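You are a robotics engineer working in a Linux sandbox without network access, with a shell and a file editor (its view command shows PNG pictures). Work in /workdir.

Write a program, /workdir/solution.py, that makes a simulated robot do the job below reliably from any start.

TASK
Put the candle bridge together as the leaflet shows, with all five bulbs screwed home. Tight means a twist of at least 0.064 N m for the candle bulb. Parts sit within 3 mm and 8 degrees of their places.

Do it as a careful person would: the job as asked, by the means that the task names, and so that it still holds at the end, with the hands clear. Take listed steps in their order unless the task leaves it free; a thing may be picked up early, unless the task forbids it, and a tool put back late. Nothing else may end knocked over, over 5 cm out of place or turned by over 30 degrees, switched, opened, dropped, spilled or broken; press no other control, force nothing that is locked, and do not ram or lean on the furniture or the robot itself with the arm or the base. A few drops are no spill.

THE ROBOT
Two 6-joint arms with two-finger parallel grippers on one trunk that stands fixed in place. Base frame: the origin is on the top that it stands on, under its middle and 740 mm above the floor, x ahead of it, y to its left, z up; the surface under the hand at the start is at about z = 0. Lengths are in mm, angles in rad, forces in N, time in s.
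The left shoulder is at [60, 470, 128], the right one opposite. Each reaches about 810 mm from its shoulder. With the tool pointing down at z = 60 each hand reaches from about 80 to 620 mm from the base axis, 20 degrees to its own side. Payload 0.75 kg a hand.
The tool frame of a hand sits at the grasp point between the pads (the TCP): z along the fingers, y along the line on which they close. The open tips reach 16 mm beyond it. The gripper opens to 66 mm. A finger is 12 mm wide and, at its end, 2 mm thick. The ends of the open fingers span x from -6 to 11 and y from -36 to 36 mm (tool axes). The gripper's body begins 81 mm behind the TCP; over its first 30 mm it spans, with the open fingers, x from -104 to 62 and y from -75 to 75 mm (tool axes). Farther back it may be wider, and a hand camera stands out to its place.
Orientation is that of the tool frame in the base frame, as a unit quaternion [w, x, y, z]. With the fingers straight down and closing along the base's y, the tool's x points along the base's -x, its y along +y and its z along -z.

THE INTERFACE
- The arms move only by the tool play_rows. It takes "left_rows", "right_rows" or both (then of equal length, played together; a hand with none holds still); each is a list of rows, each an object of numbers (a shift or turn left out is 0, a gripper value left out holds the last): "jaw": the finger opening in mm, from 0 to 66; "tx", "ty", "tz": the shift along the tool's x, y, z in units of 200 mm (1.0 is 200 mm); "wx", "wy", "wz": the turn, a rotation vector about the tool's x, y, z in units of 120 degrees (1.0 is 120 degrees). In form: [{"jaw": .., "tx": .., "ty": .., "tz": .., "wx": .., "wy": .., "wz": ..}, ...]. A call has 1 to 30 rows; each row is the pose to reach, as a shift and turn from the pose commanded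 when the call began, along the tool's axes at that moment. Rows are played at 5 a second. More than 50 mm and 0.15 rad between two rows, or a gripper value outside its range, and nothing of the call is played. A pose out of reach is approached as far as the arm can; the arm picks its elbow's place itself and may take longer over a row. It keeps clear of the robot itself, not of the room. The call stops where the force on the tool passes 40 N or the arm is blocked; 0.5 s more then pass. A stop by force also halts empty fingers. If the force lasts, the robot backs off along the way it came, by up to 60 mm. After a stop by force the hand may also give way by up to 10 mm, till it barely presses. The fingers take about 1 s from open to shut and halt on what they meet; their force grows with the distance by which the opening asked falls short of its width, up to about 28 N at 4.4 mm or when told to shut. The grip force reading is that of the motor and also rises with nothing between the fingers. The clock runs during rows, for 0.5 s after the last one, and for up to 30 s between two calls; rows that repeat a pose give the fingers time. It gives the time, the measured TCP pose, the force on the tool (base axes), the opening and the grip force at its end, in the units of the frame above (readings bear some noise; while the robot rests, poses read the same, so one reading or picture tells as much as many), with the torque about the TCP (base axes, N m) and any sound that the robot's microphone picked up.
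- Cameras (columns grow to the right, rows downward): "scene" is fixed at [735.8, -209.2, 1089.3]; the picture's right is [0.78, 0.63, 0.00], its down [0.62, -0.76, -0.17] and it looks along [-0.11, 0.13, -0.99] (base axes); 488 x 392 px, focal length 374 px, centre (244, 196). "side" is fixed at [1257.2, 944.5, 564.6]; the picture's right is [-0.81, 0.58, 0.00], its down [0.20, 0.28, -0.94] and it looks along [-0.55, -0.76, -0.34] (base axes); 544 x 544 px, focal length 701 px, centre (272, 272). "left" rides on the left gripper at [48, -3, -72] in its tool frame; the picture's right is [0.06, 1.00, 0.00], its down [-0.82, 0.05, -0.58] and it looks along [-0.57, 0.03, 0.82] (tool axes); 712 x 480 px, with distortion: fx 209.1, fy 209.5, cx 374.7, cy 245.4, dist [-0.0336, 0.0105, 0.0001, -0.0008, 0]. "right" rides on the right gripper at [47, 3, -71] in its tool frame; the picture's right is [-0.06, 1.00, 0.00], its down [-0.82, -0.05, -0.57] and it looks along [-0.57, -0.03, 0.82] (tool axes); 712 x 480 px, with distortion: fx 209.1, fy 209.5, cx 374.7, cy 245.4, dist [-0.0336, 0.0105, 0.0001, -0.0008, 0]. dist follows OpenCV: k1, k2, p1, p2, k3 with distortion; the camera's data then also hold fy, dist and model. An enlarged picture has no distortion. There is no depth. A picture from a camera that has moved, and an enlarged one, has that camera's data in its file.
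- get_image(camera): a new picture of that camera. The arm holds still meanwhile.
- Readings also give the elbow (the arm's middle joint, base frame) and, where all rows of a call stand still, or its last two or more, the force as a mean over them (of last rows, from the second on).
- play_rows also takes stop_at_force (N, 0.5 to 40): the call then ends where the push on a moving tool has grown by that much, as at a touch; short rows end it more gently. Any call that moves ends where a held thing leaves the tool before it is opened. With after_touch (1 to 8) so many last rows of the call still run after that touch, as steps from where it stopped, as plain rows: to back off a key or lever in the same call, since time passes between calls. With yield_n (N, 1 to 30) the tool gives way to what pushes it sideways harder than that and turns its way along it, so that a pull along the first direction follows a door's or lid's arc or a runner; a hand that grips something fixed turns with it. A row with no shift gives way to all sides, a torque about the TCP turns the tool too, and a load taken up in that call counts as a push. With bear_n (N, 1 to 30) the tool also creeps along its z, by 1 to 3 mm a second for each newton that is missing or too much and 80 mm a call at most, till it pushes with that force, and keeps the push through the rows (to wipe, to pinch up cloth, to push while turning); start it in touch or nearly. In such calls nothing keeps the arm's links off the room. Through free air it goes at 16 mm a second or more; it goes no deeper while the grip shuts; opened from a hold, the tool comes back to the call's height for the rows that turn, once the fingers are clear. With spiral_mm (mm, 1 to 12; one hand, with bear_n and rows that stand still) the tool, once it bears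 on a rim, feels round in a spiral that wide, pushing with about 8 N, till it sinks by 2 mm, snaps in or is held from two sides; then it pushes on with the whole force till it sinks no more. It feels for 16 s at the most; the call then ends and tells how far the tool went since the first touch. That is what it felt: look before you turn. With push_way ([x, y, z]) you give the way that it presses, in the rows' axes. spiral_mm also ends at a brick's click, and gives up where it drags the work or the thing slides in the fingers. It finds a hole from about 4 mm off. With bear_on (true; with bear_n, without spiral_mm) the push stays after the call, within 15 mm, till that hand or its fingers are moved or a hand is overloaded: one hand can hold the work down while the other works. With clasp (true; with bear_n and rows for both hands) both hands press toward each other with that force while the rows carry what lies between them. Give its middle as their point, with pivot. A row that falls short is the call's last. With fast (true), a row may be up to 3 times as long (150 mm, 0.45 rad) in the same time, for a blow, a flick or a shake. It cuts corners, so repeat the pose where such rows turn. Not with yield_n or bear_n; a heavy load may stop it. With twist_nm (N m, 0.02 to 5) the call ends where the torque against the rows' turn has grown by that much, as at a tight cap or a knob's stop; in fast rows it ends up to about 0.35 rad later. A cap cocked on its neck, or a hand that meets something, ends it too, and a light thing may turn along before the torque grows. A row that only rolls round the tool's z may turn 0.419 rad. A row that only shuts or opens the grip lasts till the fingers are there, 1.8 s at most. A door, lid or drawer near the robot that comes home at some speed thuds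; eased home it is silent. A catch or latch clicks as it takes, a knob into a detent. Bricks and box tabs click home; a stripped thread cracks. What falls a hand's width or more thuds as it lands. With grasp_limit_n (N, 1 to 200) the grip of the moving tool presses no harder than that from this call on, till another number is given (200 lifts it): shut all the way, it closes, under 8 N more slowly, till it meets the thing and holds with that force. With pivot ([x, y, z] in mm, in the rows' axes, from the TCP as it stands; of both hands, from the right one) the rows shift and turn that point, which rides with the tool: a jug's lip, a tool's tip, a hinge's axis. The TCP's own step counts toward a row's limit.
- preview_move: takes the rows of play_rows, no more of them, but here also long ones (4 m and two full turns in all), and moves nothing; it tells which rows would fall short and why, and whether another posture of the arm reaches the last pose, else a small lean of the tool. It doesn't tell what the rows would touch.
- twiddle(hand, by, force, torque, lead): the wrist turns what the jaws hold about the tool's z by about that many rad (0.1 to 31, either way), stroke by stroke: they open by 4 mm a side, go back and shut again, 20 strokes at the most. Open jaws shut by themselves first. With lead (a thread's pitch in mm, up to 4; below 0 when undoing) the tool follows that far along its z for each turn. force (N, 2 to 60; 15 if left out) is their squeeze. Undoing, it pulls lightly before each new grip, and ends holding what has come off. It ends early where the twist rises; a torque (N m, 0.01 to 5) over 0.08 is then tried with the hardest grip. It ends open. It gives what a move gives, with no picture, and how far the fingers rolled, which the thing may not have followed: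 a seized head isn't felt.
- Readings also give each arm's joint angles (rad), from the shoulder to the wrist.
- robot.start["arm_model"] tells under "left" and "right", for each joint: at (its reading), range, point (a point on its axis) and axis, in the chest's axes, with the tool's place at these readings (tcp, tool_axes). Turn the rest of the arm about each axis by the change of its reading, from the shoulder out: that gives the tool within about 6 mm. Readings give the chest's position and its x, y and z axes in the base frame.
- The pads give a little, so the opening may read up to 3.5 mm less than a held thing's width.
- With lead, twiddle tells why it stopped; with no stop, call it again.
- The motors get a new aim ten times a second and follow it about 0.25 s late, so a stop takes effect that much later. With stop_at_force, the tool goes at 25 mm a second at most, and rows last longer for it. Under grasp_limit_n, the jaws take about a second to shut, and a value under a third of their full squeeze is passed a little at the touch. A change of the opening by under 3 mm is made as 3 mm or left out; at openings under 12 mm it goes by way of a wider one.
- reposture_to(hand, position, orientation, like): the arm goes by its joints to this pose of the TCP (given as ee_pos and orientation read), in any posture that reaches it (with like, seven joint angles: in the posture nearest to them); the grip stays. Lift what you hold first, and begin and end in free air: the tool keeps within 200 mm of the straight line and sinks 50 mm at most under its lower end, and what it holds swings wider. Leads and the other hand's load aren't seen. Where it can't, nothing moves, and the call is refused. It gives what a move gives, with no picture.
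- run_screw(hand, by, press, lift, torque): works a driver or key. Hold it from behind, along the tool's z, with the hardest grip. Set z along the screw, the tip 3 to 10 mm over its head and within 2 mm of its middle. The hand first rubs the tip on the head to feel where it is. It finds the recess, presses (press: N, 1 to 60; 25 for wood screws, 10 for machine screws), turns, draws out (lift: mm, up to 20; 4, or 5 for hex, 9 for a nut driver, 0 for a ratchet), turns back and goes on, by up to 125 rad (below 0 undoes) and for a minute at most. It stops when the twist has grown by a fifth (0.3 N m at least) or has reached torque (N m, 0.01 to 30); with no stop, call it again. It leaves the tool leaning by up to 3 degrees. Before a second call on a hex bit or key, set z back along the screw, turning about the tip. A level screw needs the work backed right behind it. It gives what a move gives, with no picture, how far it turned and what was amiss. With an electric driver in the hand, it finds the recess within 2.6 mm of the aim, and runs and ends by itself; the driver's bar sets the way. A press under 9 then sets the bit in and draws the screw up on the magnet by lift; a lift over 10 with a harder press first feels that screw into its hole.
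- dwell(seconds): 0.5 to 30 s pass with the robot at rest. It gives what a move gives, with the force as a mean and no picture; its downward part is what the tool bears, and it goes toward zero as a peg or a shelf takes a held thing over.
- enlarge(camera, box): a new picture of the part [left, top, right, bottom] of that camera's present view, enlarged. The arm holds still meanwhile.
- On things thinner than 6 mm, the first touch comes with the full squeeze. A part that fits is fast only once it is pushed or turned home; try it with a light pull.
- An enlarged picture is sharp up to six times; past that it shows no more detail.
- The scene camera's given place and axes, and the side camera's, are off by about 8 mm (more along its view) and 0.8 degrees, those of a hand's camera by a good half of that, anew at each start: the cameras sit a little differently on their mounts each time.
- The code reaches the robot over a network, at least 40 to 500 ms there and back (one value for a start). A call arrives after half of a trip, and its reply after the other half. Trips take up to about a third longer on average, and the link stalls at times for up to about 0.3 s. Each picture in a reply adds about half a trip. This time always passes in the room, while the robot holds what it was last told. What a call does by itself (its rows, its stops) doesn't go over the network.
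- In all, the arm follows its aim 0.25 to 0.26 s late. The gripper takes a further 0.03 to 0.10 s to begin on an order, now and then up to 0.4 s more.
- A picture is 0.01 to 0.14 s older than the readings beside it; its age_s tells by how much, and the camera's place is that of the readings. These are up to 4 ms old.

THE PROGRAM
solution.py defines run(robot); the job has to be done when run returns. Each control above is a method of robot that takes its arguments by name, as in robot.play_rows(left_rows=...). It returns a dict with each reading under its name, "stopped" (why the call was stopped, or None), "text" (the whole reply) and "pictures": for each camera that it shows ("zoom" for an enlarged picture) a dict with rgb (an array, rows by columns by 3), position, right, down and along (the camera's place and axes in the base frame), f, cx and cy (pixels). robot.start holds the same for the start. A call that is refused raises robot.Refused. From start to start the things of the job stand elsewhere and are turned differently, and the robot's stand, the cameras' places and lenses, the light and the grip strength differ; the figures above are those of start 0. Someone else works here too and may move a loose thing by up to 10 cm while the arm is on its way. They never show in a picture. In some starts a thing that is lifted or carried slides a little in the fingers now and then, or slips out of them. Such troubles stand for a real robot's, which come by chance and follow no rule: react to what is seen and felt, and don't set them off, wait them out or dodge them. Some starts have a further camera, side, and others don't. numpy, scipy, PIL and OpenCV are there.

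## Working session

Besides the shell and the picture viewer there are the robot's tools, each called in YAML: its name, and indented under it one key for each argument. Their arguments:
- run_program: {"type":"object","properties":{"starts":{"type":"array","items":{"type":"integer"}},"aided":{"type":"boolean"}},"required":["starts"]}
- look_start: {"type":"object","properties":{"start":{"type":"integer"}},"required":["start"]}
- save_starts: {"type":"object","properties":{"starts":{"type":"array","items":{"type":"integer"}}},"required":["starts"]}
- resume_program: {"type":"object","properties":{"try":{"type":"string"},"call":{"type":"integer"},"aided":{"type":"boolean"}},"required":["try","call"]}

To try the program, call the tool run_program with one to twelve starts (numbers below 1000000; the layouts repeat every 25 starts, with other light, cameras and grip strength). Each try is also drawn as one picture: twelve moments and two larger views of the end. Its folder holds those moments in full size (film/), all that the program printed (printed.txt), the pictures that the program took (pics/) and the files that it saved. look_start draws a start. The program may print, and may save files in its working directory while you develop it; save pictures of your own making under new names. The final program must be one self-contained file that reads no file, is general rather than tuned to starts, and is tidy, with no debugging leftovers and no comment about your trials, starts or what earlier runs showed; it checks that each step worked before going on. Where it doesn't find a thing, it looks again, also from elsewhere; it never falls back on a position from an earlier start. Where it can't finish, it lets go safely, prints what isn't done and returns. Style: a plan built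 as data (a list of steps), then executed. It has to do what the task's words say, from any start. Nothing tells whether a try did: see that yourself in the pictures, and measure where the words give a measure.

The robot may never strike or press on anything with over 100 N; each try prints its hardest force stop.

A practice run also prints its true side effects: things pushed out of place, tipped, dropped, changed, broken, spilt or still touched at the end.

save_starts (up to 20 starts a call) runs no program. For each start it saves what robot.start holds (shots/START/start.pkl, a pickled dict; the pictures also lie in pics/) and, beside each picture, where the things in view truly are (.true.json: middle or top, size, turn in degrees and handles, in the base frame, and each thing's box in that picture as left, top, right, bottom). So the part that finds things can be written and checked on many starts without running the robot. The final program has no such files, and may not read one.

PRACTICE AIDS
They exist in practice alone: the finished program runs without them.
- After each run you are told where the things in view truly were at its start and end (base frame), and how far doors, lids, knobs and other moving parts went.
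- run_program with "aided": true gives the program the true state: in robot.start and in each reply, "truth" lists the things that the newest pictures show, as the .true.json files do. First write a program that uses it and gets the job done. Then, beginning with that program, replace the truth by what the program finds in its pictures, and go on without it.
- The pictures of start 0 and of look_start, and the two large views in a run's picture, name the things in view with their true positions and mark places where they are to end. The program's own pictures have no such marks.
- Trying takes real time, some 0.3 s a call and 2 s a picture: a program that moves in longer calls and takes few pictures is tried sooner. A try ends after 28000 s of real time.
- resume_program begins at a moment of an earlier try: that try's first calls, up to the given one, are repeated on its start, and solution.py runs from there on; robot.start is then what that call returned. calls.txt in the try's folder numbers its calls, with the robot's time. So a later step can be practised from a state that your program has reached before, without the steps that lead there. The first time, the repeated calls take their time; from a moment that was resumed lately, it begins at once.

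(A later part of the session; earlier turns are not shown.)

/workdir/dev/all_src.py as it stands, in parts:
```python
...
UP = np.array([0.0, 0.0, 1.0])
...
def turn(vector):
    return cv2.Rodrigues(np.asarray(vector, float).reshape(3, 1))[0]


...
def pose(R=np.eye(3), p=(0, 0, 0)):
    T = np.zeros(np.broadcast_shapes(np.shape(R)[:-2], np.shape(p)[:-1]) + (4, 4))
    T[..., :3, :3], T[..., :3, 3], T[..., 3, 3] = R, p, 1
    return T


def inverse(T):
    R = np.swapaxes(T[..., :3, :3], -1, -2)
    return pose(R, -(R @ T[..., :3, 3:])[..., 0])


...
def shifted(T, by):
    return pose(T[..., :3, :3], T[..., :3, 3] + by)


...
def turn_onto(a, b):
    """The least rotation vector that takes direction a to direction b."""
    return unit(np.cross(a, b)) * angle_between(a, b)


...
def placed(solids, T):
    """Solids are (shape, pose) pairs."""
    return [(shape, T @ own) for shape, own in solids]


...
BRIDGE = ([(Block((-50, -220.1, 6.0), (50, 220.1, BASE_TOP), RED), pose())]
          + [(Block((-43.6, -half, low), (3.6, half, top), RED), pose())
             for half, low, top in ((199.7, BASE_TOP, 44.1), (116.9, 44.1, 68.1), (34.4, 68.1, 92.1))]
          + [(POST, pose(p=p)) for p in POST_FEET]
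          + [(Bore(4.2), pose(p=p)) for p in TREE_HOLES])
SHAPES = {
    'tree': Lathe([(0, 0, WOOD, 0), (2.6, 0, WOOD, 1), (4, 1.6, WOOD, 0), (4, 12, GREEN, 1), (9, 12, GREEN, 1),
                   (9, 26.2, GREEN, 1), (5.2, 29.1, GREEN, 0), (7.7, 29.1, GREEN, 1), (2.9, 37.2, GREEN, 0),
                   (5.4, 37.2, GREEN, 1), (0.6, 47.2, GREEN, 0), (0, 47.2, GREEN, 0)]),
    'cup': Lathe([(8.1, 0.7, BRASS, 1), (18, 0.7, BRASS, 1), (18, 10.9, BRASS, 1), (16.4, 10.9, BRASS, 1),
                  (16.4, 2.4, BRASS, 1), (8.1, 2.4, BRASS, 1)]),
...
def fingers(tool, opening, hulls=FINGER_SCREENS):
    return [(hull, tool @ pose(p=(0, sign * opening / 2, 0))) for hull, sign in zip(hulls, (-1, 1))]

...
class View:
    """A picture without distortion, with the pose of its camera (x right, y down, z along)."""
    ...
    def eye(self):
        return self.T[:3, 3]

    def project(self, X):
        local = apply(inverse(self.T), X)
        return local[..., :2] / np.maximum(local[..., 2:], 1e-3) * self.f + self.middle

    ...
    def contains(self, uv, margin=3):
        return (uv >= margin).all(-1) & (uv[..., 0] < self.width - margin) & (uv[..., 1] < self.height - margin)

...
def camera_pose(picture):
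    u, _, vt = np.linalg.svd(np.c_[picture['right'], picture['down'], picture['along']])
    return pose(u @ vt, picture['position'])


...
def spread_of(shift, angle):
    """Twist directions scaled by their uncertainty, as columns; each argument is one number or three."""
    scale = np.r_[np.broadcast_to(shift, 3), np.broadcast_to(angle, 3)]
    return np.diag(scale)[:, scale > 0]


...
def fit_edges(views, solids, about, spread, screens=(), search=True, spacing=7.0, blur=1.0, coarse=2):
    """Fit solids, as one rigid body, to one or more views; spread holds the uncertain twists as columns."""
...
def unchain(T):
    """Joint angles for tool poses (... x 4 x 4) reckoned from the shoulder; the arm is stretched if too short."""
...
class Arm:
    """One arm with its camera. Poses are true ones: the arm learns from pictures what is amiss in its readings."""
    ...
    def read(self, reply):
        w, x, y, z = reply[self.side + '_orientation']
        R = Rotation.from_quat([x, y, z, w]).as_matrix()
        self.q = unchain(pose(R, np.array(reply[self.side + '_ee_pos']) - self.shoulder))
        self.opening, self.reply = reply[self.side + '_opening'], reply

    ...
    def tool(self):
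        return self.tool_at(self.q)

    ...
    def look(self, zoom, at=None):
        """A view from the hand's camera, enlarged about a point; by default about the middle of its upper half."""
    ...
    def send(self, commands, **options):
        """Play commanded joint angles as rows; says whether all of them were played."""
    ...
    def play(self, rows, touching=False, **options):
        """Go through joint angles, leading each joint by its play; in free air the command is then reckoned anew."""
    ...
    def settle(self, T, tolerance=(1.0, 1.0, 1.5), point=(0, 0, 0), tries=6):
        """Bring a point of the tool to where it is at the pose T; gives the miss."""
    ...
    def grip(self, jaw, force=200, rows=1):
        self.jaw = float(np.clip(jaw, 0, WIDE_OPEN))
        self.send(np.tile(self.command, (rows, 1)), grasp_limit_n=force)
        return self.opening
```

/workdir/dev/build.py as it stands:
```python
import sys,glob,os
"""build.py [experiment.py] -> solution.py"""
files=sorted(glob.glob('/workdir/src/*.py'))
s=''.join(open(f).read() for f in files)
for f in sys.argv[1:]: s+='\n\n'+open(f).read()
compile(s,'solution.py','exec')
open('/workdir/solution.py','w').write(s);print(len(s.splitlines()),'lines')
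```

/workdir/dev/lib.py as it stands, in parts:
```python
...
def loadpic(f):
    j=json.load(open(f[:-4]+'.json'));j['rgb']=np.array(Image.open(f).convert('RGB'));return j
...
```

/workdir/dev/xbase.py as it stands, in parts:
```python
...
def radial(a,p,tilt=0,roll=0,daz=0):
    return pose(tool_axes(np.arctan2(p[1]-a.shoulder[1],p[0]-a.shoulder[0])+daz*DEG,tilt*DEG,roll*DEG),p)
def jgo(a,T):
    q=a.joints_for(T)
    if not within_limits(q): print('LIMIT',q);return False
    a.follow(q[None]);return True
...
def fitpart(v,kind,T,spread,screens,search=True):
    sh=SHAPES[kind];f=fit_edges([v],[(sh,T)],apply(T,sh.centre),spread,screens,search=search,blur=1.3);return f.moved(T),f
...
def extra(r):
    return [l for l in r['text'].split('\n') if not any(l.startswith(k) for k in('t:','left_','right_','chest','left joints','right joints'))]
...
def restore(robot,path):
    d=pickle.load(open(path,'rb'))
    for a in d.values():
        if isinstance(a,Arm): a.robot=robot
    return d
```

```bash
cd /workdir/dev; cat > v5.py <<'EOF'
from lib import *
exec(open('xbase.py').read())
d=restore(None,'../runs/013_start0/c2.pkl');a=d['L'];B=placed(BRIDGE,pose(p=(460,0,0)))
for f in sorted(glob.glob('../runs/013_start0/pics/*zoom.png'))[-9:]:
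    p=loadpic(f);a.q=unchain(shifted(camera_pose(p)@inverse(a.read_mount),-a.shoulder));v=View(p,a.camera)
    ft=fit_edges([v],B,np.array([440,165,60.]),spread_of((3,3,.5),(.002,.002,.02)),fingers(a.tool,30)+[(SHAPES['bulb'],pose(p=(440,165,100)))]);print(ft.twist[:3],ft.twist[3:]*57,ft.found,a.tool[:3,3],a.q[5])
EOF
python3 v5.py
cat > x4.py <<'EOF'
def run(robot):
    d=restore(robot,'/workdir/runs/013_start0/c2.pkl');a=d['L'];top=d['top']+[-1.3,-.5,0]
    for force in (8,12,18,200,200):
        a.grip(30);q=a.q.copy();q[5]=-1.5;a.play(np.linspace(a.q,q,int(abs(a.q[5]-q[5])/.14)+2)[1:])
        v=a.look(4,top+[0,0,15]);Tp,f=fitpart(v,'bulb',pose(p=top-[0,0,9]),spread_of((1,1,2),.015),fingers(a.tool,a.opening))
        print('force',force,'depth',Tp[:3,3]-top,'%.2f'%f.found)
        R=turn(turn_onto(a.tool[:3,2],-UP))@a.tool[:3,:3];a.settle(pose(R,Tp[:3,3]+[0,0,28]-R@[0,.7,0]))
        a.grip(0,force)
        for j in range(4):
            a.send(a.command+np.outer([.15,.3,.45,.45,.45],np.eye(6)[5]));r=a.reply
            print('    Tq',r['left_torque'],'F',r['left_force'],r['left_opening'],r['left_gripper_force'],extra(r))
    a.grip(30)
    v=a.look(4,top+[0,0,15]);Tp,f=fitpart(v,'bulb',pose(p=top-[0,0,9]),spread_of((1,1,2),.015),fingers(a.tool,a.opening));print('depth',Tp[:3,3]-top)
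    r=robot.twiddle(hand='left',by=1.0,force=15,torque=0.08,lead=1.8);print(extra(r),r['t']-a.reply['t'])
EOF
python3 build.py xbase.py x4.py
```

```text
879 linesTraceback (most recent call last):
  File "/workdir/dev/v5.py", line 3, in <module>
    d=restore(None,'../runs/013_start0/c2.pkl');a=d['L'];B=placed(BRIDGE,pose(p=(460,0,0)))
  File "<string>", line 97, in restore
AttributeError: Can't get attribute 'Arm' on <module 'sol'>
```

resume_program:
  try: "013_start0"
  call: 140

```text
start 0: the program ran to its end; ended at 352 s after 52 calls; force stops 0; side effects: none; picture: runs/014_start0/film.png
truly, at the start (base frame, mm): candle bridge middle [460.0, 0.0, 79.0], turned 90.0 degrees; drip cup middle [662.0, -250.0, 15.0], turned 31.0 degrees; candle sleeve middle [343.0, -444.0, 10.0], turned 150.0 degrees; drip cup middle [584.0, -248.0, 14.0], turned 147.0 degrees; candle sleeve middle [579.0, -375.0, 42.0], turned 90.0 degrees; drip cup middle [515.0, -300.0, 18.0], turned 90.0 degrees; candle sleeve middle [480.0, -230.0, 28.0], turned -3.0 degrees; drip cup middle [423.0, -284.0, 18.0], turned -152.0 degrees; candle sleeve middle [423.0, -350.0, 42.0], turned 176.0 degrees; drip cup middle [309.0, -228.0, 6.0], turned -8.0 degrees; candle sleeve middle [314.0, -366.0, 30.0], turned 178.0 degrees; wooden tree middle [582.0, 207.0, 24.0], turned 65.0 degrees; wooden tree middle [561.0, 294.0, 32.0], turned 88.0 degrees; wooden tree middle [532.0, 209.0, 9.0], turned -2.0 degrees; wooden tree middle [601.0, 244.0, 24.0], turned -101.0 degrees; candle bulb middle [642.0, 209.0, 9.0], turned 1.0 degrees
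truly, at the end (base frame, mm): candle bridge middle [457.0, 1.0, 79.0], turned 91.0 degrees; drip cup middle [662.0, -249.0, 15.0], turned 30.0 degrees; candle sleeve middle [343.0, -444.0, 10.0], turned 150.0 degrees; drip cup middle [584.0, -248.0, 14.0], turned 148.0 degrees; candle sleeve middle [579.0, -375.0, 42.0], turned 90.0 degrees; drip cup middle [515.0, -300.0, 18.0], turned 90.0 degrees; candle sleeve middle [480.0, -229.0, 27.0], turned 0.0 degrees; drip cup middle [423.0, -284.0, 18.0], turned -152.0 degrees; candle sleeve middle [423.0, -350.0, 42.0], turned 176.0 degrees; drip cup middle [309.0, -228.0, 6.0], turned -8.0 degrees; candle sleeve middle [314.0, -366.0, 30.0], turned 178.0 degrees; wooden tree middle [582.0, 207.0, 24.0], turned 65.0 degrees; wooden tree middle [561.0, 294.0, 32.0], turned 88.0 degrees; wooden tree middle [532.0, 209.0, 9.0], turned -2.0 degrees; wooden tree middle [601.0, 244.0, 24.0], turned -101.0 degrees; candle bulb middle [642.0, 209.0, 9.0], turned 1.0 degrees
force 8 depth [ 0.44  0.32 -9.67] 0.77
    Tq [0.11, 0.08, 0.17] F [5.8, -5.1, 1.3] 17.0 6.5 []
    Tq [0.1, 0.06, 0.07] F [4.9, -4.4, 0.7] 17.0 6.8 []
    Tq [-0.07, -0.08, 0.11] F [2.2, -2.0, -0.3] 17.0 7.3 []
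    Tq [-0.03, -0.05, 0.12] F [1.5, -2.3, 0.1] 17.3 7.5 []
force 12 depth [ 0.43  0.27 -9.72] 0.79
    Tq [0.01, -0.07, 0.13] F [0.1, -0.9, -0.6] 16.7 9.9 []
    Tq [-0.04, -0.1, 0.15] F [-1.1, -1.6, 0.6] 17.0 9.8 []
    Tq [-0.01, -0.01, 0.14] F [2.9, -4.2, 0.7] 17.0 10.6 []
    Tq [-0.05, 0.06, 0.19] F [-2.3, -0.8, -0.8] 17.0 10.6 []
force 18 depth [-2.88  0.62 -9.67] 0.80
    Tq [0.02, -0.11, 0.16] F [0.5, -0.7, 0.2] 16.5 16.0 []
    Tq [-0.08, -0.07, 0.18] F [0.4, -1.6, -1.3] 16.5 16.2 []
    Tq [-0.01, 0.07, 0.2] F [3.6, -4.3, 0.1] 16.7 16.6 []
    Tq [-0.06, -0.04, 0.24] F [-0.2, -1.1, -0.7] 16.7 17.7 []
force 200 depth [-4.22  0.65 -9.64] 0.79
    Tq [-0.01, 0.02, 0.24] F [2.2, -1.3, 5.7] 16.2 27.9 []
    Tq [-0.07, -0.04, 0.07] F [0.4, 0.7, 0.3] 15.9 27.7 []
    Tq [0.04, -0.02, 0.25] F [-2.0, 1.3, 2.1] 16.5 27.7 []
    Tq [0.11, 0.1, 0.25] F [2.1, -1.2, 4.6] 16.5 28.6 []
force 200 depth [-4.19  0.66 -9.74] 0.77
    Tq [0.13, -0.01, 0.26] F [1.4, -2.8, 0.9] 16.2 27.8 []
    Tq [0.18, 0.01, 0.14] F [4.6, -4.6, 1.1] 16.5 27.7 []
    Tq [0.02, 0.01, 0.24] F [6.2, -5.3, -0.5] 16.5 27.8 []
    Tq [-0.06, 0.06, 0.27] F [0.4, -2.7, 0.8] 16.5 27.8 []
depth [-3.59  1.25 -9.78]
['fingers rolled: 0.332', 'strokes: 2', 'stopped: the twist at the wrist rose to the torque asked for'] 14.0
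```

```bash
cd /workdir/dev; cat > x5.py <<'EOF'
def run(robot):
    L,R=Arm(robot,'left'),Arm(robot,'right')
    for a in (L,R): jgo(a,radial(a,(260,660*a.outward,290)))
    p=robot.get_image(camera='scene')['pictures']['scene'];v=View(p);H,W=p['rgb'].shape[:2];Z=4
    X=np.array([(x,y,z) for x in np.arange(180,760,25) for y in np.arange(-620,600,25) for z in (0,60)]);uv=v.project(X);uv=uv[v.contains(uv,0)]
    big=cv2.resize(p['rgb'],None,fx=Z,fy=Z,interpolation=cv2.INTER_CUBIC);n=0
    for i,j in np.unique((uv/(W/Z,H/Z)).astype(int),axis=0):
        z=robot.enlarge(camera='scene',box=[int(i*W/Z),int(j*H/Z),int((i+1)*W/Z),int((j+1)*H/Z)])['pictures']['zoom'];big[j*H:(j+1)*H,i*W:(i+1)*W]=z['rgb'];n+=1
    p=dict(p);pickle.dump(dict(small=p,big=dict(p,rgb=big,f=p['f']*Z,cx=p['cx']*Z,cy=p['cy']*Z),truth=robot.start['truth']),open('mosaic.pkl','wb'))
    print(n,W,H,p['f'],p['cx'],p['cy'],z['f']/Z,(z['cx']+i*W)/Z,(z['cy']+j*H)/Z,'dist' in p)
EOF
python3 build.py xbase.py x5.py
```

```text
875 lines
```

run_program:
  starts: [0,1,2,3,4,5,6,7,8,9,10,11]
  aided: true

```text
start 0: the program ran to its end; ended at 18 s after 15 calls; force stops 0; side effects: none; picture: runs/015_start0/film.png
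truly, at the start (base frame, mm): candle bridge middle [460.0, 0.0, 79.0], turned 90.0 degrees; drip cup middle [662.0, -250.0, 15.0], turned 31.0 degrees; candle sleeve middle [343.0, -444.0, 10.0], turned 150.0 degrees; drip cup middle [584.0, -248.0, 14.0], turned 147.0 degrees; candle sleeve middle [579.0, -375.0, 42.0], turned 90.0 degrees; drip cup middle [515.0, -300.0, 18.0], turned 90.0 degrees; candle sleeve middle [480.0, -230.0, 28.0], turned -3.0 degrees; drip cup middle [423.0, -284.0, 18.0], turned -152.0 degrees; candle sleeve middle [423.0, -350.0, 42.0], turned 176.0 degrees; drip cup middle [309.0, -228.0, 6.0], turned -8.0 degrees; candle sleeve middle [314.0, -366.0, 30.0], turned 178.0 degrees; wooden tree middle [582.0, 207.0, 24.0], turned 65.0 degrees; wooden tree middle [561.0, 294.0, 32.0], turned 88.0 degrees; wooden tree middle [532.0, 209.0, 9.0], turned -2.0 degrees; wooden tree middle [601.0, 244.0, 24.0], turned -101.0 degrees; candle bulb middle [642.0, 209.0, 9.0], turned 1.0 degrees
truly, at the end (base frame, mm): candle bridge middle [460.0, 0.0, 79.0], turned 90.0 degrees; drip cup middle [662.0, -250.0, 15.0], turned 31.0 degrees; candle sleeve middle [343.0, -444.0, 10.0], turned 150.0 degrees; drip cup middle [584.0, -248.0, 14.0], turned 147.0 degrees; candle sleeve middle [579.0, -375.0, 42.0], turned 90.0 degrees; drip cup middle [515.0, -300.0, 18.0], turned 90.0 degrees; candle sleeve middle [480.0, -230.0, 28.0], turned -3.0 degrees; drip cup middle [423.0, -284.0, 18.0], turned -152.0 degrees; candle sleeve middle [423.0, -350.0, 42.0], turned 176.0 degrees; drip cup middle [309.0, -228.0, 6.0], turned -8.0 degrees; candle sleeve middle [314.0, -366.0, 30.0], turned 178.0 degrees; wooden tree middle [582.0, 207.0, 24.0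], turned 65.0 degrees; wooden tree middle [561.0, 294.0, 32.0], turned 88.0 degrees; wooden tree middle [532.0, 209.0, 9.0], turned -2.0 degrees; wooden tree middle [601.0, 244.0, 24.0], turned -101.0 degrees; candle bulb middle [642.0, 209.0, 9.0], turned 1.0 degrees
12 488 392 373.6 244.0 196.0 373.575 244.0 196.0 False

start 1: the program ran to its end; ended at 14 s after 16 calls; force stops 0; side effects: none; picture: runs/015_start1/film.png
truly, at the start (base frame, mm): candle bridge middle [460.0, -14.0, 79.0], turned 87.0 degrees; drip cup middle [630.0, -425.0, 13.0], turned 22.0 degrees; candle sleeve middle [392.0, -465.0, 10.0], turned 2.0 degrees; drip cup middle [577.0, -319.0, 18.0], turned 169.0 degrees; candle sleeve middle [579.0, -375.0, 42.0], turned 90.0 degrees; drip cup middle [515.0, -300.0, 18.0], turned 90.0 degrees; candle sleeve middle [492.0, -393.0, 42.0], turned -121.0 degrees; drip cup middle [455.0, -277.0, 18.0], turned 110.0 degrees; candle sleeve middle [451.0, -375.0, 42.0], turned 90.0 degrees; drip cup middle [318.0, -244.0, 6.0], turned 104.0 degrees; candle sleeve middle [369.0, -354.0, 42.0], turned -163.0 degrees; wooden tree middle [583.0, 209.0, 24.0], turned 26.0 degrees; wooden tree middle [518.0, 246.0, 24.0], turned 65.0 degrees; wooden tree middle [483.0, 290.0, 32.0], turned 90.0 degrees; wooden tree middle [419.0, 290.0, 32.0], turned 90.0 degrees; candle bulb middle [591.0, 406.0, 28.0], turned -166.0 degrees
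truly, at the end (base frame, mm): candle bridge middle [460.0, -14.0, 79.0], turned 87.0 degrees; drip cup middle [630.0, -425.0, 13.0], turned 22.0 degrees; candle sleeve middle [392.0, -465.0, 10.0], turned 2.0 degrees; drip cup middle [577.0, -319.0, 18.0], turned 169.0 degrees; candle sleeve middle [579.0, -375.0, 42.0], turned 90.0 degrees; drip cup middle [515.0, -300.0, 18.0], turned 90.0 degrees; candle sleeve middle [492.0, -393.0, 42.0], turned -121.0 degrees; drip cup middle [455.0, -277.0, 18.0], turned 110.0 degrees; candle sleeve middle [451.0, -375.0, 42.0], turned 90.0 degrees; drip cup middle [318.0, -244.0, 6.0], turned 104.0 degrees; candle sleeve middle [369.0, -354.0, 42.0], turned -163.0 degrees; wooden tree middle [583.0, 209.0, 24.0], turned 26.0 degrees; wooden tree middle [518.0, 246.0, 24.0], turned 65.0 degrees; wooden tree middle [483.0, 290.0, 32.0], turned 90.0 degrees; wooden tree middle [419.0, 290.0, 32.0], turned 90.0 degrees; candle bulb middle [591.0, 406.0, 28.0], turned -166.0 degrees
13 488 392 538.5 244.0 196.0 538.5 244.0 196.0 False

start 2: the program ran to its end; ended at 21 s after 17 calls; force stops 0; side effects: none; picture: runs/015_start2/film.png
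truly, at the start (base frame, mm): candle bridge middle [464.0, -81.0, 79.0], turned 91.0 degrees; drip cup middle [664.0, -350.0, 15.0], turned 67.0 degrees; candle sleeve middle [433.0, -504.0, 42.0], turned -160.0 degrees; drip cup middle [567.0, -415.0, 18.0], turned 111.0 degrees; candle sleeve middle [579.0, -475.0, 42.0], turned 90.0 degrees; drip cup middle [523.0, -357.0, 18.0], turned 85.0 degrees; candle sleeve middle [539.0, -493.0, 42.0], turned -126.0 degrees; drip cup middle [451.0, -400.0, 18.0], turned 90.0 degrees; candle sleeve middle [421.0, -455.0, 42.0], turned -113.0 degrees; drip cup middle [343.0, -333.0, 6.0], turned -168.0 degrees; candle sleeve middle [331.0, -465.0, 30.0], turned -100.0 degrees; wooden tree middle [611.0, 190.0, 32.0], turned 90.0 degrees; wooden tree middle [601.0, 115.0, 24.0], turned -70.0 degrees; wooden tree middle [483.0, 190.0, 32.0], turned 90.0 degrees; wooden tree middle [419.0, 190.0, 32.0], turned 90.0 degrees; candle bulb middle [482.0, 334.0, 9.0], turned 161.0 degrees
truly, at the end (base frame, mm): candle bridge middle [464.0, -81.0, 79.0], turned 91.0 degrees; drip cup middle [664.0, -350.0, 15.0], turned 67.0 degrees; candle sleeve middle [433.0, -504.0, 42.0], turned -160.0 degrees; drip cup middle [567.0, -415.0, 18.0], turned 111.0 degrees; candle sleeve middle [579.0, -475.0, 42.0], turned 90.0 degrees; drip cup middle [523.0, -357.0, 18.0], turned 85.0 degrees; candle sleeve middle [539.0, -493.0, 42.0], turned -126.0 degrees; drip cup middle [451.0, -400.0, 18.0], turned 90.0 degrees; candle sleeve middle [421.0, -455.0, 42.0], turned -113.0 degrees; drip cup middle [343.0, -333.0, 6.0], turned -168.0 degrees; candle sleeve middle [331.0, -465.0, 30.0], turned -100.0 degrees; wooden tree middle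 [611.0, 190.0, 32.0], turned 90.0 degrees; wooden tree middle [601.0, 115.0, 24.0], turned -70.0 degrees; wooden tree middle [483.0, 190.0, 32.0], turned 90.0 degrees; wooden tree middle [419.0, 190.0, 32.0], turned 90.0 degrees; candle bulb middle [482.0, 334.0, 9.0], turned 161.0 degrees
14 488 392 411.4 244.0 196.0 411.35 244.0 196.0 False

start 3: the program ran to its end; ended at 14 s after 17 calls; force stops 0; side effects: none; picture: runs/015_start3/film.png
truly, at the start (base frame, mm): candle bridge middle [429.0, 9.0, 79.0], turned 95.0 degrees; drip cup middle [676.0, -430.0, 12.0], turned 79.0 degrees; candle sleeve middle [628.0, -262.0, 42.0], turned 139.0 degrees; drip cup middle [579.0, -300.0, 18.0], turned 90.0 degrees; candle sleeve middle [571.0, -358.0, 42.0], turned -76.0 degrees; drip cup middle [515.0, -300.0, 18.0], turned 90.0 degrees; candle sleeve middle [408.0, -386.0, 42.0], turned 134.0 degrees; drip cup middle [441.0, -321.0, 18.0], turned -113.0 degrees; candle sleeve middle [520.0, -219.0, 10.0], turned 1.0 degrees; drip cup middle [311.0, -287.0, 6.0], turned 76.0 degrees; candle sleeve middle [315.0, -349.0, 30.0], turned -179.0 degrees; wooden tree middle [596.0, 215.0, 24.0], turned -16.0 degrees; wooden tree middle [538.0, 218.0, 24.0], turned 137.0 degrees; wooden tree middle [483.0, 290.0, 32.0], turned 90.0 degrees; wooden tree middle [419.0, 290.0, 32.0], turned 90.0 degrees; candle bulb middle [685.0, 311.0, 28.0], turned 103.0 degrees
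truly, at the end (base frame, mm): candle bridge middle [429.0, 9.0, 79.0], turned 95.0 degrees; drip cup middle [676.0, -430.0, 12.0], turned 79.0 degrees; candle sleeve middle [628.0, -262.0, 42.0], turned 139.0 degrees; drip cup middle [579.0, -300.0, 18.0], turned 90.0 degrees; candle sleeve middle [571.0, -358.0, 42.0], turned -76.0 degrees; drip cup middle [515.0, -300.0, 18.0], turned 90.0 degrees; candle sleeve middle [408.0, -386.0, 42.0], turned 134.0 degrees; drip cup middle [441.0, -321.0, 18.0], turned -113.0 degrees; candle sleeve middle [520.0, -219.0, 10.0], turned 1.0 degrees; drip cup middle [311.0, -287.0, 6.0], turned 76.0 degrees; candle sleeve middle [315.0, -349.0, 30.0], turned -179.0 degrees; wooden tree middle [596.0, 215.0, 24.0], turned -16.0 degrees; wooden tree middle [538.0, 218.0, 24.0], turned 137.0 degrees; wooden tree middle [483.0, 290.0, 32.0], turned 90.0 degrees; wooden tree middle [419.0, 290.0, 32.0], turned 90.0 degrees; candle bulb middle [685.0, 311.0, 28.0], turned 103.0 degrees
14 488 392 456.1 244.0 196.0 456.1 244.0 196.0 False

start 4: the program ran to its end; ended at 19 s after 15 calls; force stops 0; side effects: none; picture: runs/015_start4/film.png
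truly, at the start (base frame, mm): candle bridge middle [432.0, -86.0, 79.0], turned 90.0 degrees; drip cup middle [690.0, -463.0, 12.0], turned -83.0 degrees; candle sleeve middle [636.0, -411.0, 42.0], turned -91.0 degrees; drip cup middle [579.0, -400.0, 18.0], turned 90.0 degrees; candle sleeve middle [574.0, -332.0, 30.0], turned -177.0 degrees; drip cup middle [523.0, -359.0, 18.0], turned 160.0 degrees; candle sleeve middle [539.0, -493.0, 42.0], turned 174.0 degrees; drip cup middle [451.0, -400.0, 18.0], turned 90.0 degrees; candle sleeve middle [453.0, -327.0, 23.0], turned 158.0 degrees; drip cup middle [313.0, -396.0, 6.0], turned -120.0 degrees; candle sleeve middle [365.0, -324.0, 10.0], turned 5.0 degrees; wooden tree middle [605.0, 203.0, 32.0], turned 88.0 degrees; wooden tree middle [565.0, 111.0, 24.0], turned -93.0 degrees; wooden tree middle [541.0, 144.0, 24.0], turned -6.0 degrees; wooden tree middle [413.0, 208.0, 32.0], turned 88.0 degrees; candle bulb middle [628.0, 112.0, 9.0], turned -4.0 degrees
truly, at the end (base frame, mm): candle bridge middle [432.0, -86.0, 79.0], turned 90.0 degrees; drip cup middle [690.0, -463.0, 12.0], turned -83.0 degrees; candle sleeve middle [636.0, -411.0, 42.0], turned -91.0 degrees; drip cup middle [579.0, -400.0, 18.0], turned 90.0 degrees; candle sleeve middle [574.0, -332.0, 30.0], turned -177.0 degrees; drip cup middle [523.0, -359.0, 18.0], turned 160.0 degrees; candle sleeve middle [539.0, -493.0, 42.0], turned 174.0 degrees; drip cup middle [451.0, -400.0, 18.0], turned 90.0 degrees; candle sleeve middle [453.0, -327.0, 23.0], turned 158.0 degrees; drip cup middle [313.0, -396.0, 6.0], turned -120.0 degrees; candle sleeve middle [365.0, -324.0, 10.0], turned 5.0 degrees; wooden tree middle [605.0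, 203.0, 32.0], turned 88.0 degrees; wooden tree middle [565.0, 111.0, 24.0], turned -93.0 degrees; wooden tree middle [541.0, 144.0, 24.0], turned -6.0 degrees; wooden tree middle [413.0, 208.0, 32.0], turned 88.0 degrees; candle bulb middle [628.0, 112.0, 9.0], turned -4.0 degrees
12 488 392 423.6 244.0 196.0 423.55 244.0 196.0 False

start 5: the program ran to its end; ended at 18 s after 18 calls; force stops 0; side effects: none; picture: runs/015_start5/film.png
truly, at the start (base frame, mm): candle bridge middle [451.0, 3.0, 79.0], turned 88.0 degrees; drip cup middle [603.0, -487.0, 6.0], turned -101.0 degrees; candle sleeve middle [493.0, -457.0, 10.0], turned 1.0 degrees; drip cup middle [579.0, -300.0, 18.0], turned 90.0 degrees; candle sleeve middle [577.0, -238.0, 30.0], turned 108.0 degrees; drip cup middle [515.0, -300.0, 18.0], turned 90.0 degrees; candle sleeve middle [431.0, -321.0, 42.0], turned -152.0 degrees; drip cup middle [459.0, -258.0, 18.0], turned -65.0 degrees; candle sleeve middle [530.0, -347.0, 42.0], turned -12.0 degrees; drip cup middle [307.0, -246.0, 6.0], turned -142.0 degrees; candle sleeve middle [369.0, -373.0, 42.0], turned -155.0 degrees; wooden tree middle [611.0, 290.0, 32.0], turned 90.0 degrees; wooden tree middle [501.0, 235.0, 17.0], turned -68.0 degrees; wooden tree middle [539.0, 240.0, 24.0], turned -160.0 degrees; wooden tree middle [419.0, 290.0, 32.0], turned 90.0 degrees; candle bulb middle [561.0, 406.0, 28.0], turned 123.0 degrees
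truly, at the end (base frame, mm): candle bridge middle [451.0, 3.0, 79.0], turned 88.0 degrees; drip cup middle [603.0, -487.0, 6.0], turned -101.0 degrees; candle sleeve middle [493.0, -457.0, 10.0], turned 1.0 degrees; drip cup middle [579.0, -300.0, 18.0], turned 90.0 degrees; candle sleeve middle [577.0, -238.0, 30.0], turned 108.0 degrees; drip cup middle [515.0, -300.0, 18.0], turned 90.0 degrees; candle sleeve middle [431.0, -321.0, 42.0], turned -152.0 degrees; drip cup middle [459.0, -258.0, 18.0], turned -65.0 degrees; candle sleeve middle [530.0, -347.0, 42.0], turned -12.0 degrees; drip cup middle [307.0, -246.0, 6.0], turned -142.0 degrees; candle sleeve middle [369.0, -373.0, 42.0], turned -155.0 degrees; wooden tree middle [611.0, 290.0, 32.0], turned 90.0 degrees; wooden tree middle [501.0, 235.0, 17.0], turned -68.0 degrees; wooden tree middle [539.0, 240.0, 24.0], turned -160.0 degrees; wooden tree middle [419.0, 290.0, 32.0], turned 90.0 degrees; candle bulb middle [561.0, 406.0, 28.0], turned 123.0 degrees
15 488 392 473.6 244.0 196.0 473.575 244.0 196.0 False

start 6: the program ran to its end; ended at 13 s after 17 calls; force stops 0; side effects: none; picture: runs/015_start6/film.png
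truly, at the start (base frame, mm): candle bridge middle [460.0, 0.0, 79.0], turned 90.0 degrees; drip cup middle [688.0, -309.0, 12.0], turned 176.0 degrees; candle sleeve middle [591.0, -462.0, 10.0], turned 174.0 degrees; drip cup middle [578.0, -263.0, 18.0], turned 73.0 degrees; candle sleeve middle [579.0, -375.0, 42.0], turned 90.0 degrees; drip cup middle [515.0, -300.0, 18.0], turned 90.0 degrees; candle sleeve middle [488.0, -376.0, 42.0], turned -68.0 degrees; drip cup middle [451.0, -300.0, 18.0], turned 90.0 degrees; candle sleeve middle [493.0, -229.0, 27.0], turned 118.0 degrees; drip cup middle [340.0, -318.0, 12.0], turned 28.0 degrees; candle sleeve middle [302.0, -257.0, 30.0], turned 175.0 degrees; wooden tree middle [596.0, 217.0, 24.0], turned -118.0 degrees; wooden tree middle [547.0, 290.0, 32.0], turned 90.0 degrees; wooden tree middle [483.0, 290.0, 32.0], turned 90.0 degrees; wooden tree middle [427.0, 245.0, 24.0], turned -84.0 degrees; candle bulb middle [645.0, 408.0, 28.0], turned 3.0 degrees
truly, at the end (base frame, mm): candle bridge middle [460.0, 0.0, 79.0], turned 90.0 degrees; drip cup middle [688.0, -309.0, 12.0], turned 176.0 degrees; candle sleeve middle [591.0, -462.0, 10.0], turned 174.0 degrees; drip cup middle [578.0, -263.0, 18.0], turned 73.0 degrees; candle sleeve middle [579.0, -375.0, 42.0], turned 90.0 degrees; drip cup middle [515.0, -300.0, 18.0], turned 90.0 degrees; candle sleeve middle [488.0, -376.0, 42.0], turned -68.0 degrees; drip cup middle [451.0, -300.0, 18.0], turned 90.0 degrees; candle sleeve middle [493.0, -229.0, 27.0], turned 118.0 degrees; drip cup middle [340.0, -318.0, 12.0], turned 28.0 degrees; candle sleeve middle [302.0, -257.0, 30.0], turned 175.0 degrees; wooden tree middle [596.0, 217.0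, 24.0], turned -118.0 degrees; wooden tree middle [547.0, 290.0, 32.0], turned 90.0 degrees; wooden tree middle [483.0, 290.0, 32.0], turned 90.0 degrees; wooden tree middle [427.0, 245.0, 24.0], turned -84.0 degrees; candle bulb middle [645.0, 408.0, 28.0], turned 3.0 degrees
14 488 392 448.5 244.0 196.0 448.45 244.0 196.0 False

start 7: the program ran to its end; ended at 11 s after 15 calls; force stops 0; side effects: none; picture: runs/015_start7/film.png
truly, at the start (base frame, mm): candle bridge middle [457.0, -106.0, 79.0], turned 92.0 degrees; drip cup middle [673.0, -417.0, 18.0], turned 8.0 degrees; candle sleeve middle [635.0, -500.0, 42.0], turned -73.0 degrees; drip cup middle [575.0, -359.0, 18.0], turned -158.0 degrees; candle sleeve middle [579.0, -475.0, 42.0], turned 90.0 degrees; drip cup middle [515.0, -400.0, 18.0], turned 90.0 degrees; candle sleeve middle [405.0, -490.0, 42.0], turned 55.0 degrees; drip cup middle [461.0, -383.0, 18.0], turned 179.0 degrees; candle sleeve middle [443.0, -448.0, 42.0], turned 39.0 degrees; drip cup middle [316.0, -376.0, 6.0], turned -68.0 degrees; candle sleeve middle [335.0, -470.0, 30.0], turned -78.0 degrees; wooden tree middle [599.0, 124.0, 24.0], turned 113.0 degrees; wooden tree middle [547.0, 209.0, 32.0], turned 89.0 degrees; wooden tree middle [546.0, 106.0, 24.0], turned 139.0 degrees; wooden tree middle [419.0, 211.0, 32.0], turned 89.0 degrees; candle bulb middle [682.0, 164.0, 28.0], turned -132.0 degrees
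truly, at the end (base frame, mm): candle bridge middle [457.0, -106.0, 79.0], turned 92.0 degrees; drip cup middle [673.0, -417.0, 18.0], turned 8.0 degrees; candle sleeve middle [635.0, -500.0, 42.0], turned -73.0 degrees; drip cup middle [575.0, -359.0, 18.0], turned -158.0 degrees; candle sleeve middle [579.0, -475.0, 42.0], turned 90.0 degrees; drip cup middle [515.0, -400.0, 18.0], turned 90.0 degrees; candle sleeve middle [405.0, -490.0, 42.0], turned 55.0 degrees; drip cup middle [461.0, -383.0, 18.0], turned 179.0 degrees; candle sleeve middle [443.0, -448.0, 42.0], turned 39.0 degrees; drip cup middle [316.0, -376.0, 6.0], turned -68.0 degrees; candle sleeve middle [335.0, -470.0, 30.0], turned -78.0 degrees; wooden tree middle [599.0, 124.0, 24.0], turned 113.0 degrees; wooden tree middle [547.0, 209.0, 32.0], turned 89.0 degrees; wooden tree middle [546.0, 106.0, 24.0], turned 139.0 degrees; wooden tree middle [419.0, 211.0, 32.0], turned 89.0 degrees; candle bulb middle [682.0, 164.0, 28.0], turned -132.0 degrees
12 488 392 515.0 244.0 196.0 514.975 244.0 196.0 False

start 8: the program ran to its end; ended at 14 s after 15 calls; force stops 0; side effects: none; picture: runs/015_start8/film.png
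truly, at the start (base frame, mm): candle bridge middle [460.0, 0.0, 79.0], turned 90.0 degrees; drip cup middle [659.0, -261.0, 18.0], turned 159.0 degrees; candle sleeve middle [724.0, -399.0, 10.0], turned 84.0 degrees; drip cup middle [593.0, -320.0, 18.0], turned -163.0 degrees; candle sleeve middle [579.0, -375.0, 42.0], turned 90.0 degrees; drip cup middle [515.0, -300.0, 18.0], turned 90.0 degrees; candle sleeve middle [401.0, -301.0, 42.0], turned -85.0 degrees; drip cup middle [451.0, -300.0, 18.0], turned 90.0 degrees; candle sleeve middle [508.0, -233.0, 29.0], turned -147.0 degrees; drip cup middle [346.0, -297.0, 13.0], turned -23.0 degrees; candle sleeve middle [302.0, -349.0, 30.0], turned 89.0 degrees; wooden tree middle [598.0, 214.0, 24.0], turned 64.0 degrees; wooden tree middle [547.0, 305.0, 32.0], turned 90.0 degrees; wooden tree middle [483.0, 305.0, 32.0], turned 90.0 degrees; wooden tree middle [553.0, 241.0, 24.0], turned 119.0 degrees; candle bulb middle [653.0, 258.0, 28.0], turned 87.0 degrees
truly, at the end (base frame, mm): candle bridge middle [460.0, 0.0, 79.0], turned 90.0 degrees; drip cup middle [659.0, -261.0, 18.0], turned 159.0 degrees; candle sleeve middle [724.0, -399.0, 10.0], turned 84.0 degrees; drip cup middle [593.0, -320.0, 18.0], turned -163.0 degrees; candle sleeve middle [579.0, -375.0, 42.0], turned 90.0 degrees; drip cup middle [515.0, -300.0, 18.0], turned 90.0 degrees; candle sleeve middle [401.0, -301.0, 42.0], turned -85.0 degrees; drip cup middle [451.0, -300.0, 18.0], turned 90.0 degrees; candle sleeve middle [508.0, -233.0, 29.0], turned -147.0 degrees; drip cup middle [346.0, -297.0, 13.0], turned -23.0 degrees; candle sleeve middle [302.0, -349.0, 30.0], turned 89.0 degrees; wooden tree middle [598.0, 214.0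, 24.0], turned 64.0 degrees; wooden tree middle [547.0, 305.0, 32.0], turned 90.0 degrees; wooden tree middle [483.0, 305.0, 32.0], turned 90.0 degrees; wooden tree middle [553.0, 241.0, 24.0], turned 119.0 degrees; candle bulb middle [653.0, 258.0, 28.0], turned 87.0 degrees
12 488 392 405.2 244.0 196.0 405.15 244.0 196.0 False

start 9: the program ran to its end; ended at 11 s after 14 calls; force stops 0; side effects: none; picture: runs/015_start9/film.png
truly, at the start (base frame, mm): candle bridge middle [451.0, -8.0, 79.0], turned 89.0 degrees; drip cup middle [676.0, -318.0, 18.0], turned -31.0 degrees; candle sleeve middle [475.0, -458.0, 10.0], turned -180.0 degrees; drip cup middle [586.0, -266.0, 18.0], turned 112.0 degrees; candle sleeve middle [587.0, -352.0, 42.0], turned 159.0 degrees; drip cup middle [503.0, -271.0, 18.0], turned 14.0 degrees; candle sleeve middle [545.0, -372.0, 42.0], turned -139.0 degrees; drip cup middle [429.0, -326.0, 18.0], turned 112.0 degrees; candle sleeve middle [491.0, -378.0, 42.0], turned -105.0 degrees; drip cup middle [323.0, -278.0, 6.0], turned 165.0 degrees; candle sleeve middle [326.0, -370.0, 30.0], turned -13.0 degrees; wooden tree middle [611.0, 290.0, 32.0], turned 90.0 degrees; wooden tree middle [610.0, 232.0, 24.0], turned 9.0 degrees; wooden tree middle [547.0, 209.0, 24.0], turned 123.0 degrees; wooden tree middle [474.0, 232.0, 13.0], turned -161.0 degrees; candle bulb middle [643.0, 360.0, 38.0], turned 90.0 degrees
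truly, at the end (base frame, mm): candle bridge middle [451.0, -8.0, 79.0], turned 89.0 degrees; drip cup middle [676.0, -318.0, 18.0], turned -31.0 degrees; candle sleeve middle [475.0, -458.0, 10.0], turned -180.0 degrees; drip cup middle [586.0, -266.0, 18.0], turned 112.0 degrees; candle sleeve middle [587.0, -352.0, 42.0], turned 159.0 degrees; drip cup middle [503.0, -271.0, 18.0], turned 14.0 degrees; candle sleeve middle [545.0, -372.0, 42.0], turned -139.0 degrees; drip cup middle [429.0, -326.0, 18.0], turned 112.0 degrees; candle sleeve middle [491.0, -378.0, 42.0], turned -105.0 degrees; drip cup middle [323.0, -278.0, 6.0], turned 165.0 degrees; candle sleeve middle [326.0, -370.0, 30.0], turned -13.0 degrees; wooden tree middle [611.0, 290.0, 32.0], turned 90.0 degrees; wooden tree middle [610.0, 232.0, 24.0], turned 9.0 degrees; wooden tree middle [547.0, 209.0, 24.0], turned 123.0 degrees; wooden tree middle [474.0, 232.0, 13.0], turned -161.0 degrees; candle bulb middle [643.0, 360.0, 38.0], turned 90.0 degrees
11 488 392 364.4 244.0 196.0 364.4 244.0 196.0 False

start 10: the program ran to its end; ended at 11 s after 18 calls; force stops 0; side effects: none; picture: runs/015_start10/film.png
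truly, at the start (base frame, mm): candle bridge middle [410.0, -50.0, 79.0], turned 90.0 degrees; drip cup middle [607.0, -375.0, 18.0], turned 60.0 degrees; candle sleeve middle [614.0, -440.0, 42.0], turned 50.0 degrees; drip cup middle [529.0, -350.0, 18.0], turned 90.0 degrees; candle sleeve middle [529.0, -425.0, 42.0], turned 90.0 degrees; drip cup middle [470.0, -323.0, 18.0], turned -45.0 degrees; candle sleeve middle [462.0, -398.0, 42.0], turned 169.0 degrees; drip cup middle [409.0, -374.0, 18.0], turned -67.0 degrees; candle sleeve middle [385.0, -279.0, 28.0], turned 154.0 degrees; drip cup middle [347.0, -370.0, 18.0], turned -104.0 degrees; candle sleeve middle [257.0, -380.0, 10.0], turned -99.0 degrees; wooden tree middle [552.0, 273.0, 32.0], turned 93.0 degrees; wooden tree middle [488.0, 270.0, 32.0], turned 93.0 degrees; wooden tree middle [497.0, 159.0, 24.0], turned -79.0 degrees; wooden tree middle [360.0, 263.0, 32.0], turned 93.0 degrees; candle bulb middle [613.0, 231.0, 28.0], turned 3.0 degrees
truly, at the end (base frame, mm): candle bridge middle [410.0, -50.0, 79.0], turned 90.0 degrees; drip cup middle [607.0, -375.0, 18.0], turned 60.0 degrees; candle sleeve middle [614.0, -440.0, 42.0], turned 50.0 degrees; drip cup middle [529.0, -350.0, 18.0], turned 90.0 degrees; candle sleeve middle [529.0, -425.0, 42.0], turned 90.0 degrees; drip cup middle [470.0, -323.0, 18.0], turned -45.0 degrees; candle sleeve middle [462.0, -398.0, 42.0], turned 169.0 degrees; drip cup middle [409.0, -374.0, 18.0], turned -67.0 degrees; candle sleeve middle [385.0, -279.0, 28.0], turned 154.0 degrees; drip cup middle [347.0, -370.0, 18.0], turned -104.0 degrees; candle sleeve middle [257.0, -380.0, 10.0], turned -99.0 degrees; wooden tree middle [552.0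, 273.0, 32.0], turned 93.0 degrees; wooden tree middle [488.0, 270.0, 32.0], turned 93.0 degrees; wooden tree middle [497.0, 159.0, 24.0], turned -79.0 degrees; wooden tree middle [360.0, 263.0, 32.0], turned 93.0 degrees; candle bulb middle [613.0, 231.0, 28.0], turned 3.0 degrees
15 488 392 423.9 244.0 196.0 423.9 244.0 196.0 False

start 11: the program ran to its end; ended at 12 s after 16 calls; force stops 0; side effects: none; picture: runs/015_start11/film.png
truly, at the start (base frame, mm): candle bridge middle [388.0, -62.0, 79.0], turned 88.0 degrees; drip cup middle [630.0, -341.0, 15.0], turned 124.0 degrees; candle sleeve middle [610.0, -454.0, 42.0], turned -60.0 degrees; drip cup middle [529.0, -350.0, 18.0], turned 90.0 degrees; candle sleeve middle [529.0, -425.0, 42.0], turned 90.0 degrees; drip cup middle [465.0, -350.0, 18.0], turned 90.0 degrees; candle sleeve middle [486.0, -416.0, 42.0], turned 130.0 degrees; drip cup middle [395.0, -384.0, 18.0], turned 108.0 degrees; candle sleeve middle [448.0, -411.0, 42.0], turned 95.0 degrees; drip cup middle [267.0, -316.0, 6.0], turned -87.0 degrees; candle sleeve middle [333.0, -323.0, 42.0], turned 65.0 degrees; wooden tree middle [418.0, 181.0, 9.0], turned 1.0 degrees; wooden tree middle [519.0, 166.0, 24.0], turned 8.0 degrees; wooden tree middle [480.0, 170.0, 24.0], turned -152.0 degrees; wooden tree middle [369.0, 240.0, 32.0], turned 90.0 degrees; candle bulb middle [355.0, 381.0, 9.0], turned 8.0 degrees
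truly, at the end (base frame, mm): candle bridge middle [388.0, -62.0, 79.0], turned 88.0 degrees; drip cup middle [630.0, -341.0, 15.0], turned 124.0 degrees; candle sleeve middle [610.0, -454.0, 42.0], turned -60.0 degrees; drip cup middle [529.0, -350.0, 18.0], turned 90.0 degrees; candle sleeve middle [529.0, -425.0, 42.0], turned 90.0 degrees; drip cup middle [465.0, -350.0, 18.0], turned 90.0 degrees; candle sleeve middle [486.0, -416.0, 42.0], turned 130.0 degrees; drip cup middle [395.0, -384.0, 18.0], turned 108.0 degrees; candle sleeve middle [448.0, -411.0, 42.0], turned 95.0 degrees; drip cup middle [267.0, -316.0, 6.0], turned -87.0 degrees; candle sleeve middle [333.0, -323.0, 42.0], turned 65.0 degrees; wooden tree middle [418.0, 181.0, 9.0], turned 1.0 degrees; wooden tree middle [519.0, 166.0, 24.0], turned 8.0 degrees; wooden tree middle [480.0, 170.0, 24.0], turned -152.0 degrees; wooden tree middle [369.0, 240.0, 32.0], turned 90.0 degrees; candle bulb middle [355.0, 381.0, 9.0], turned 8.0 degrees
13 488 392 412.7 244.0 196.0 412.7 244.0 196.0 False
```

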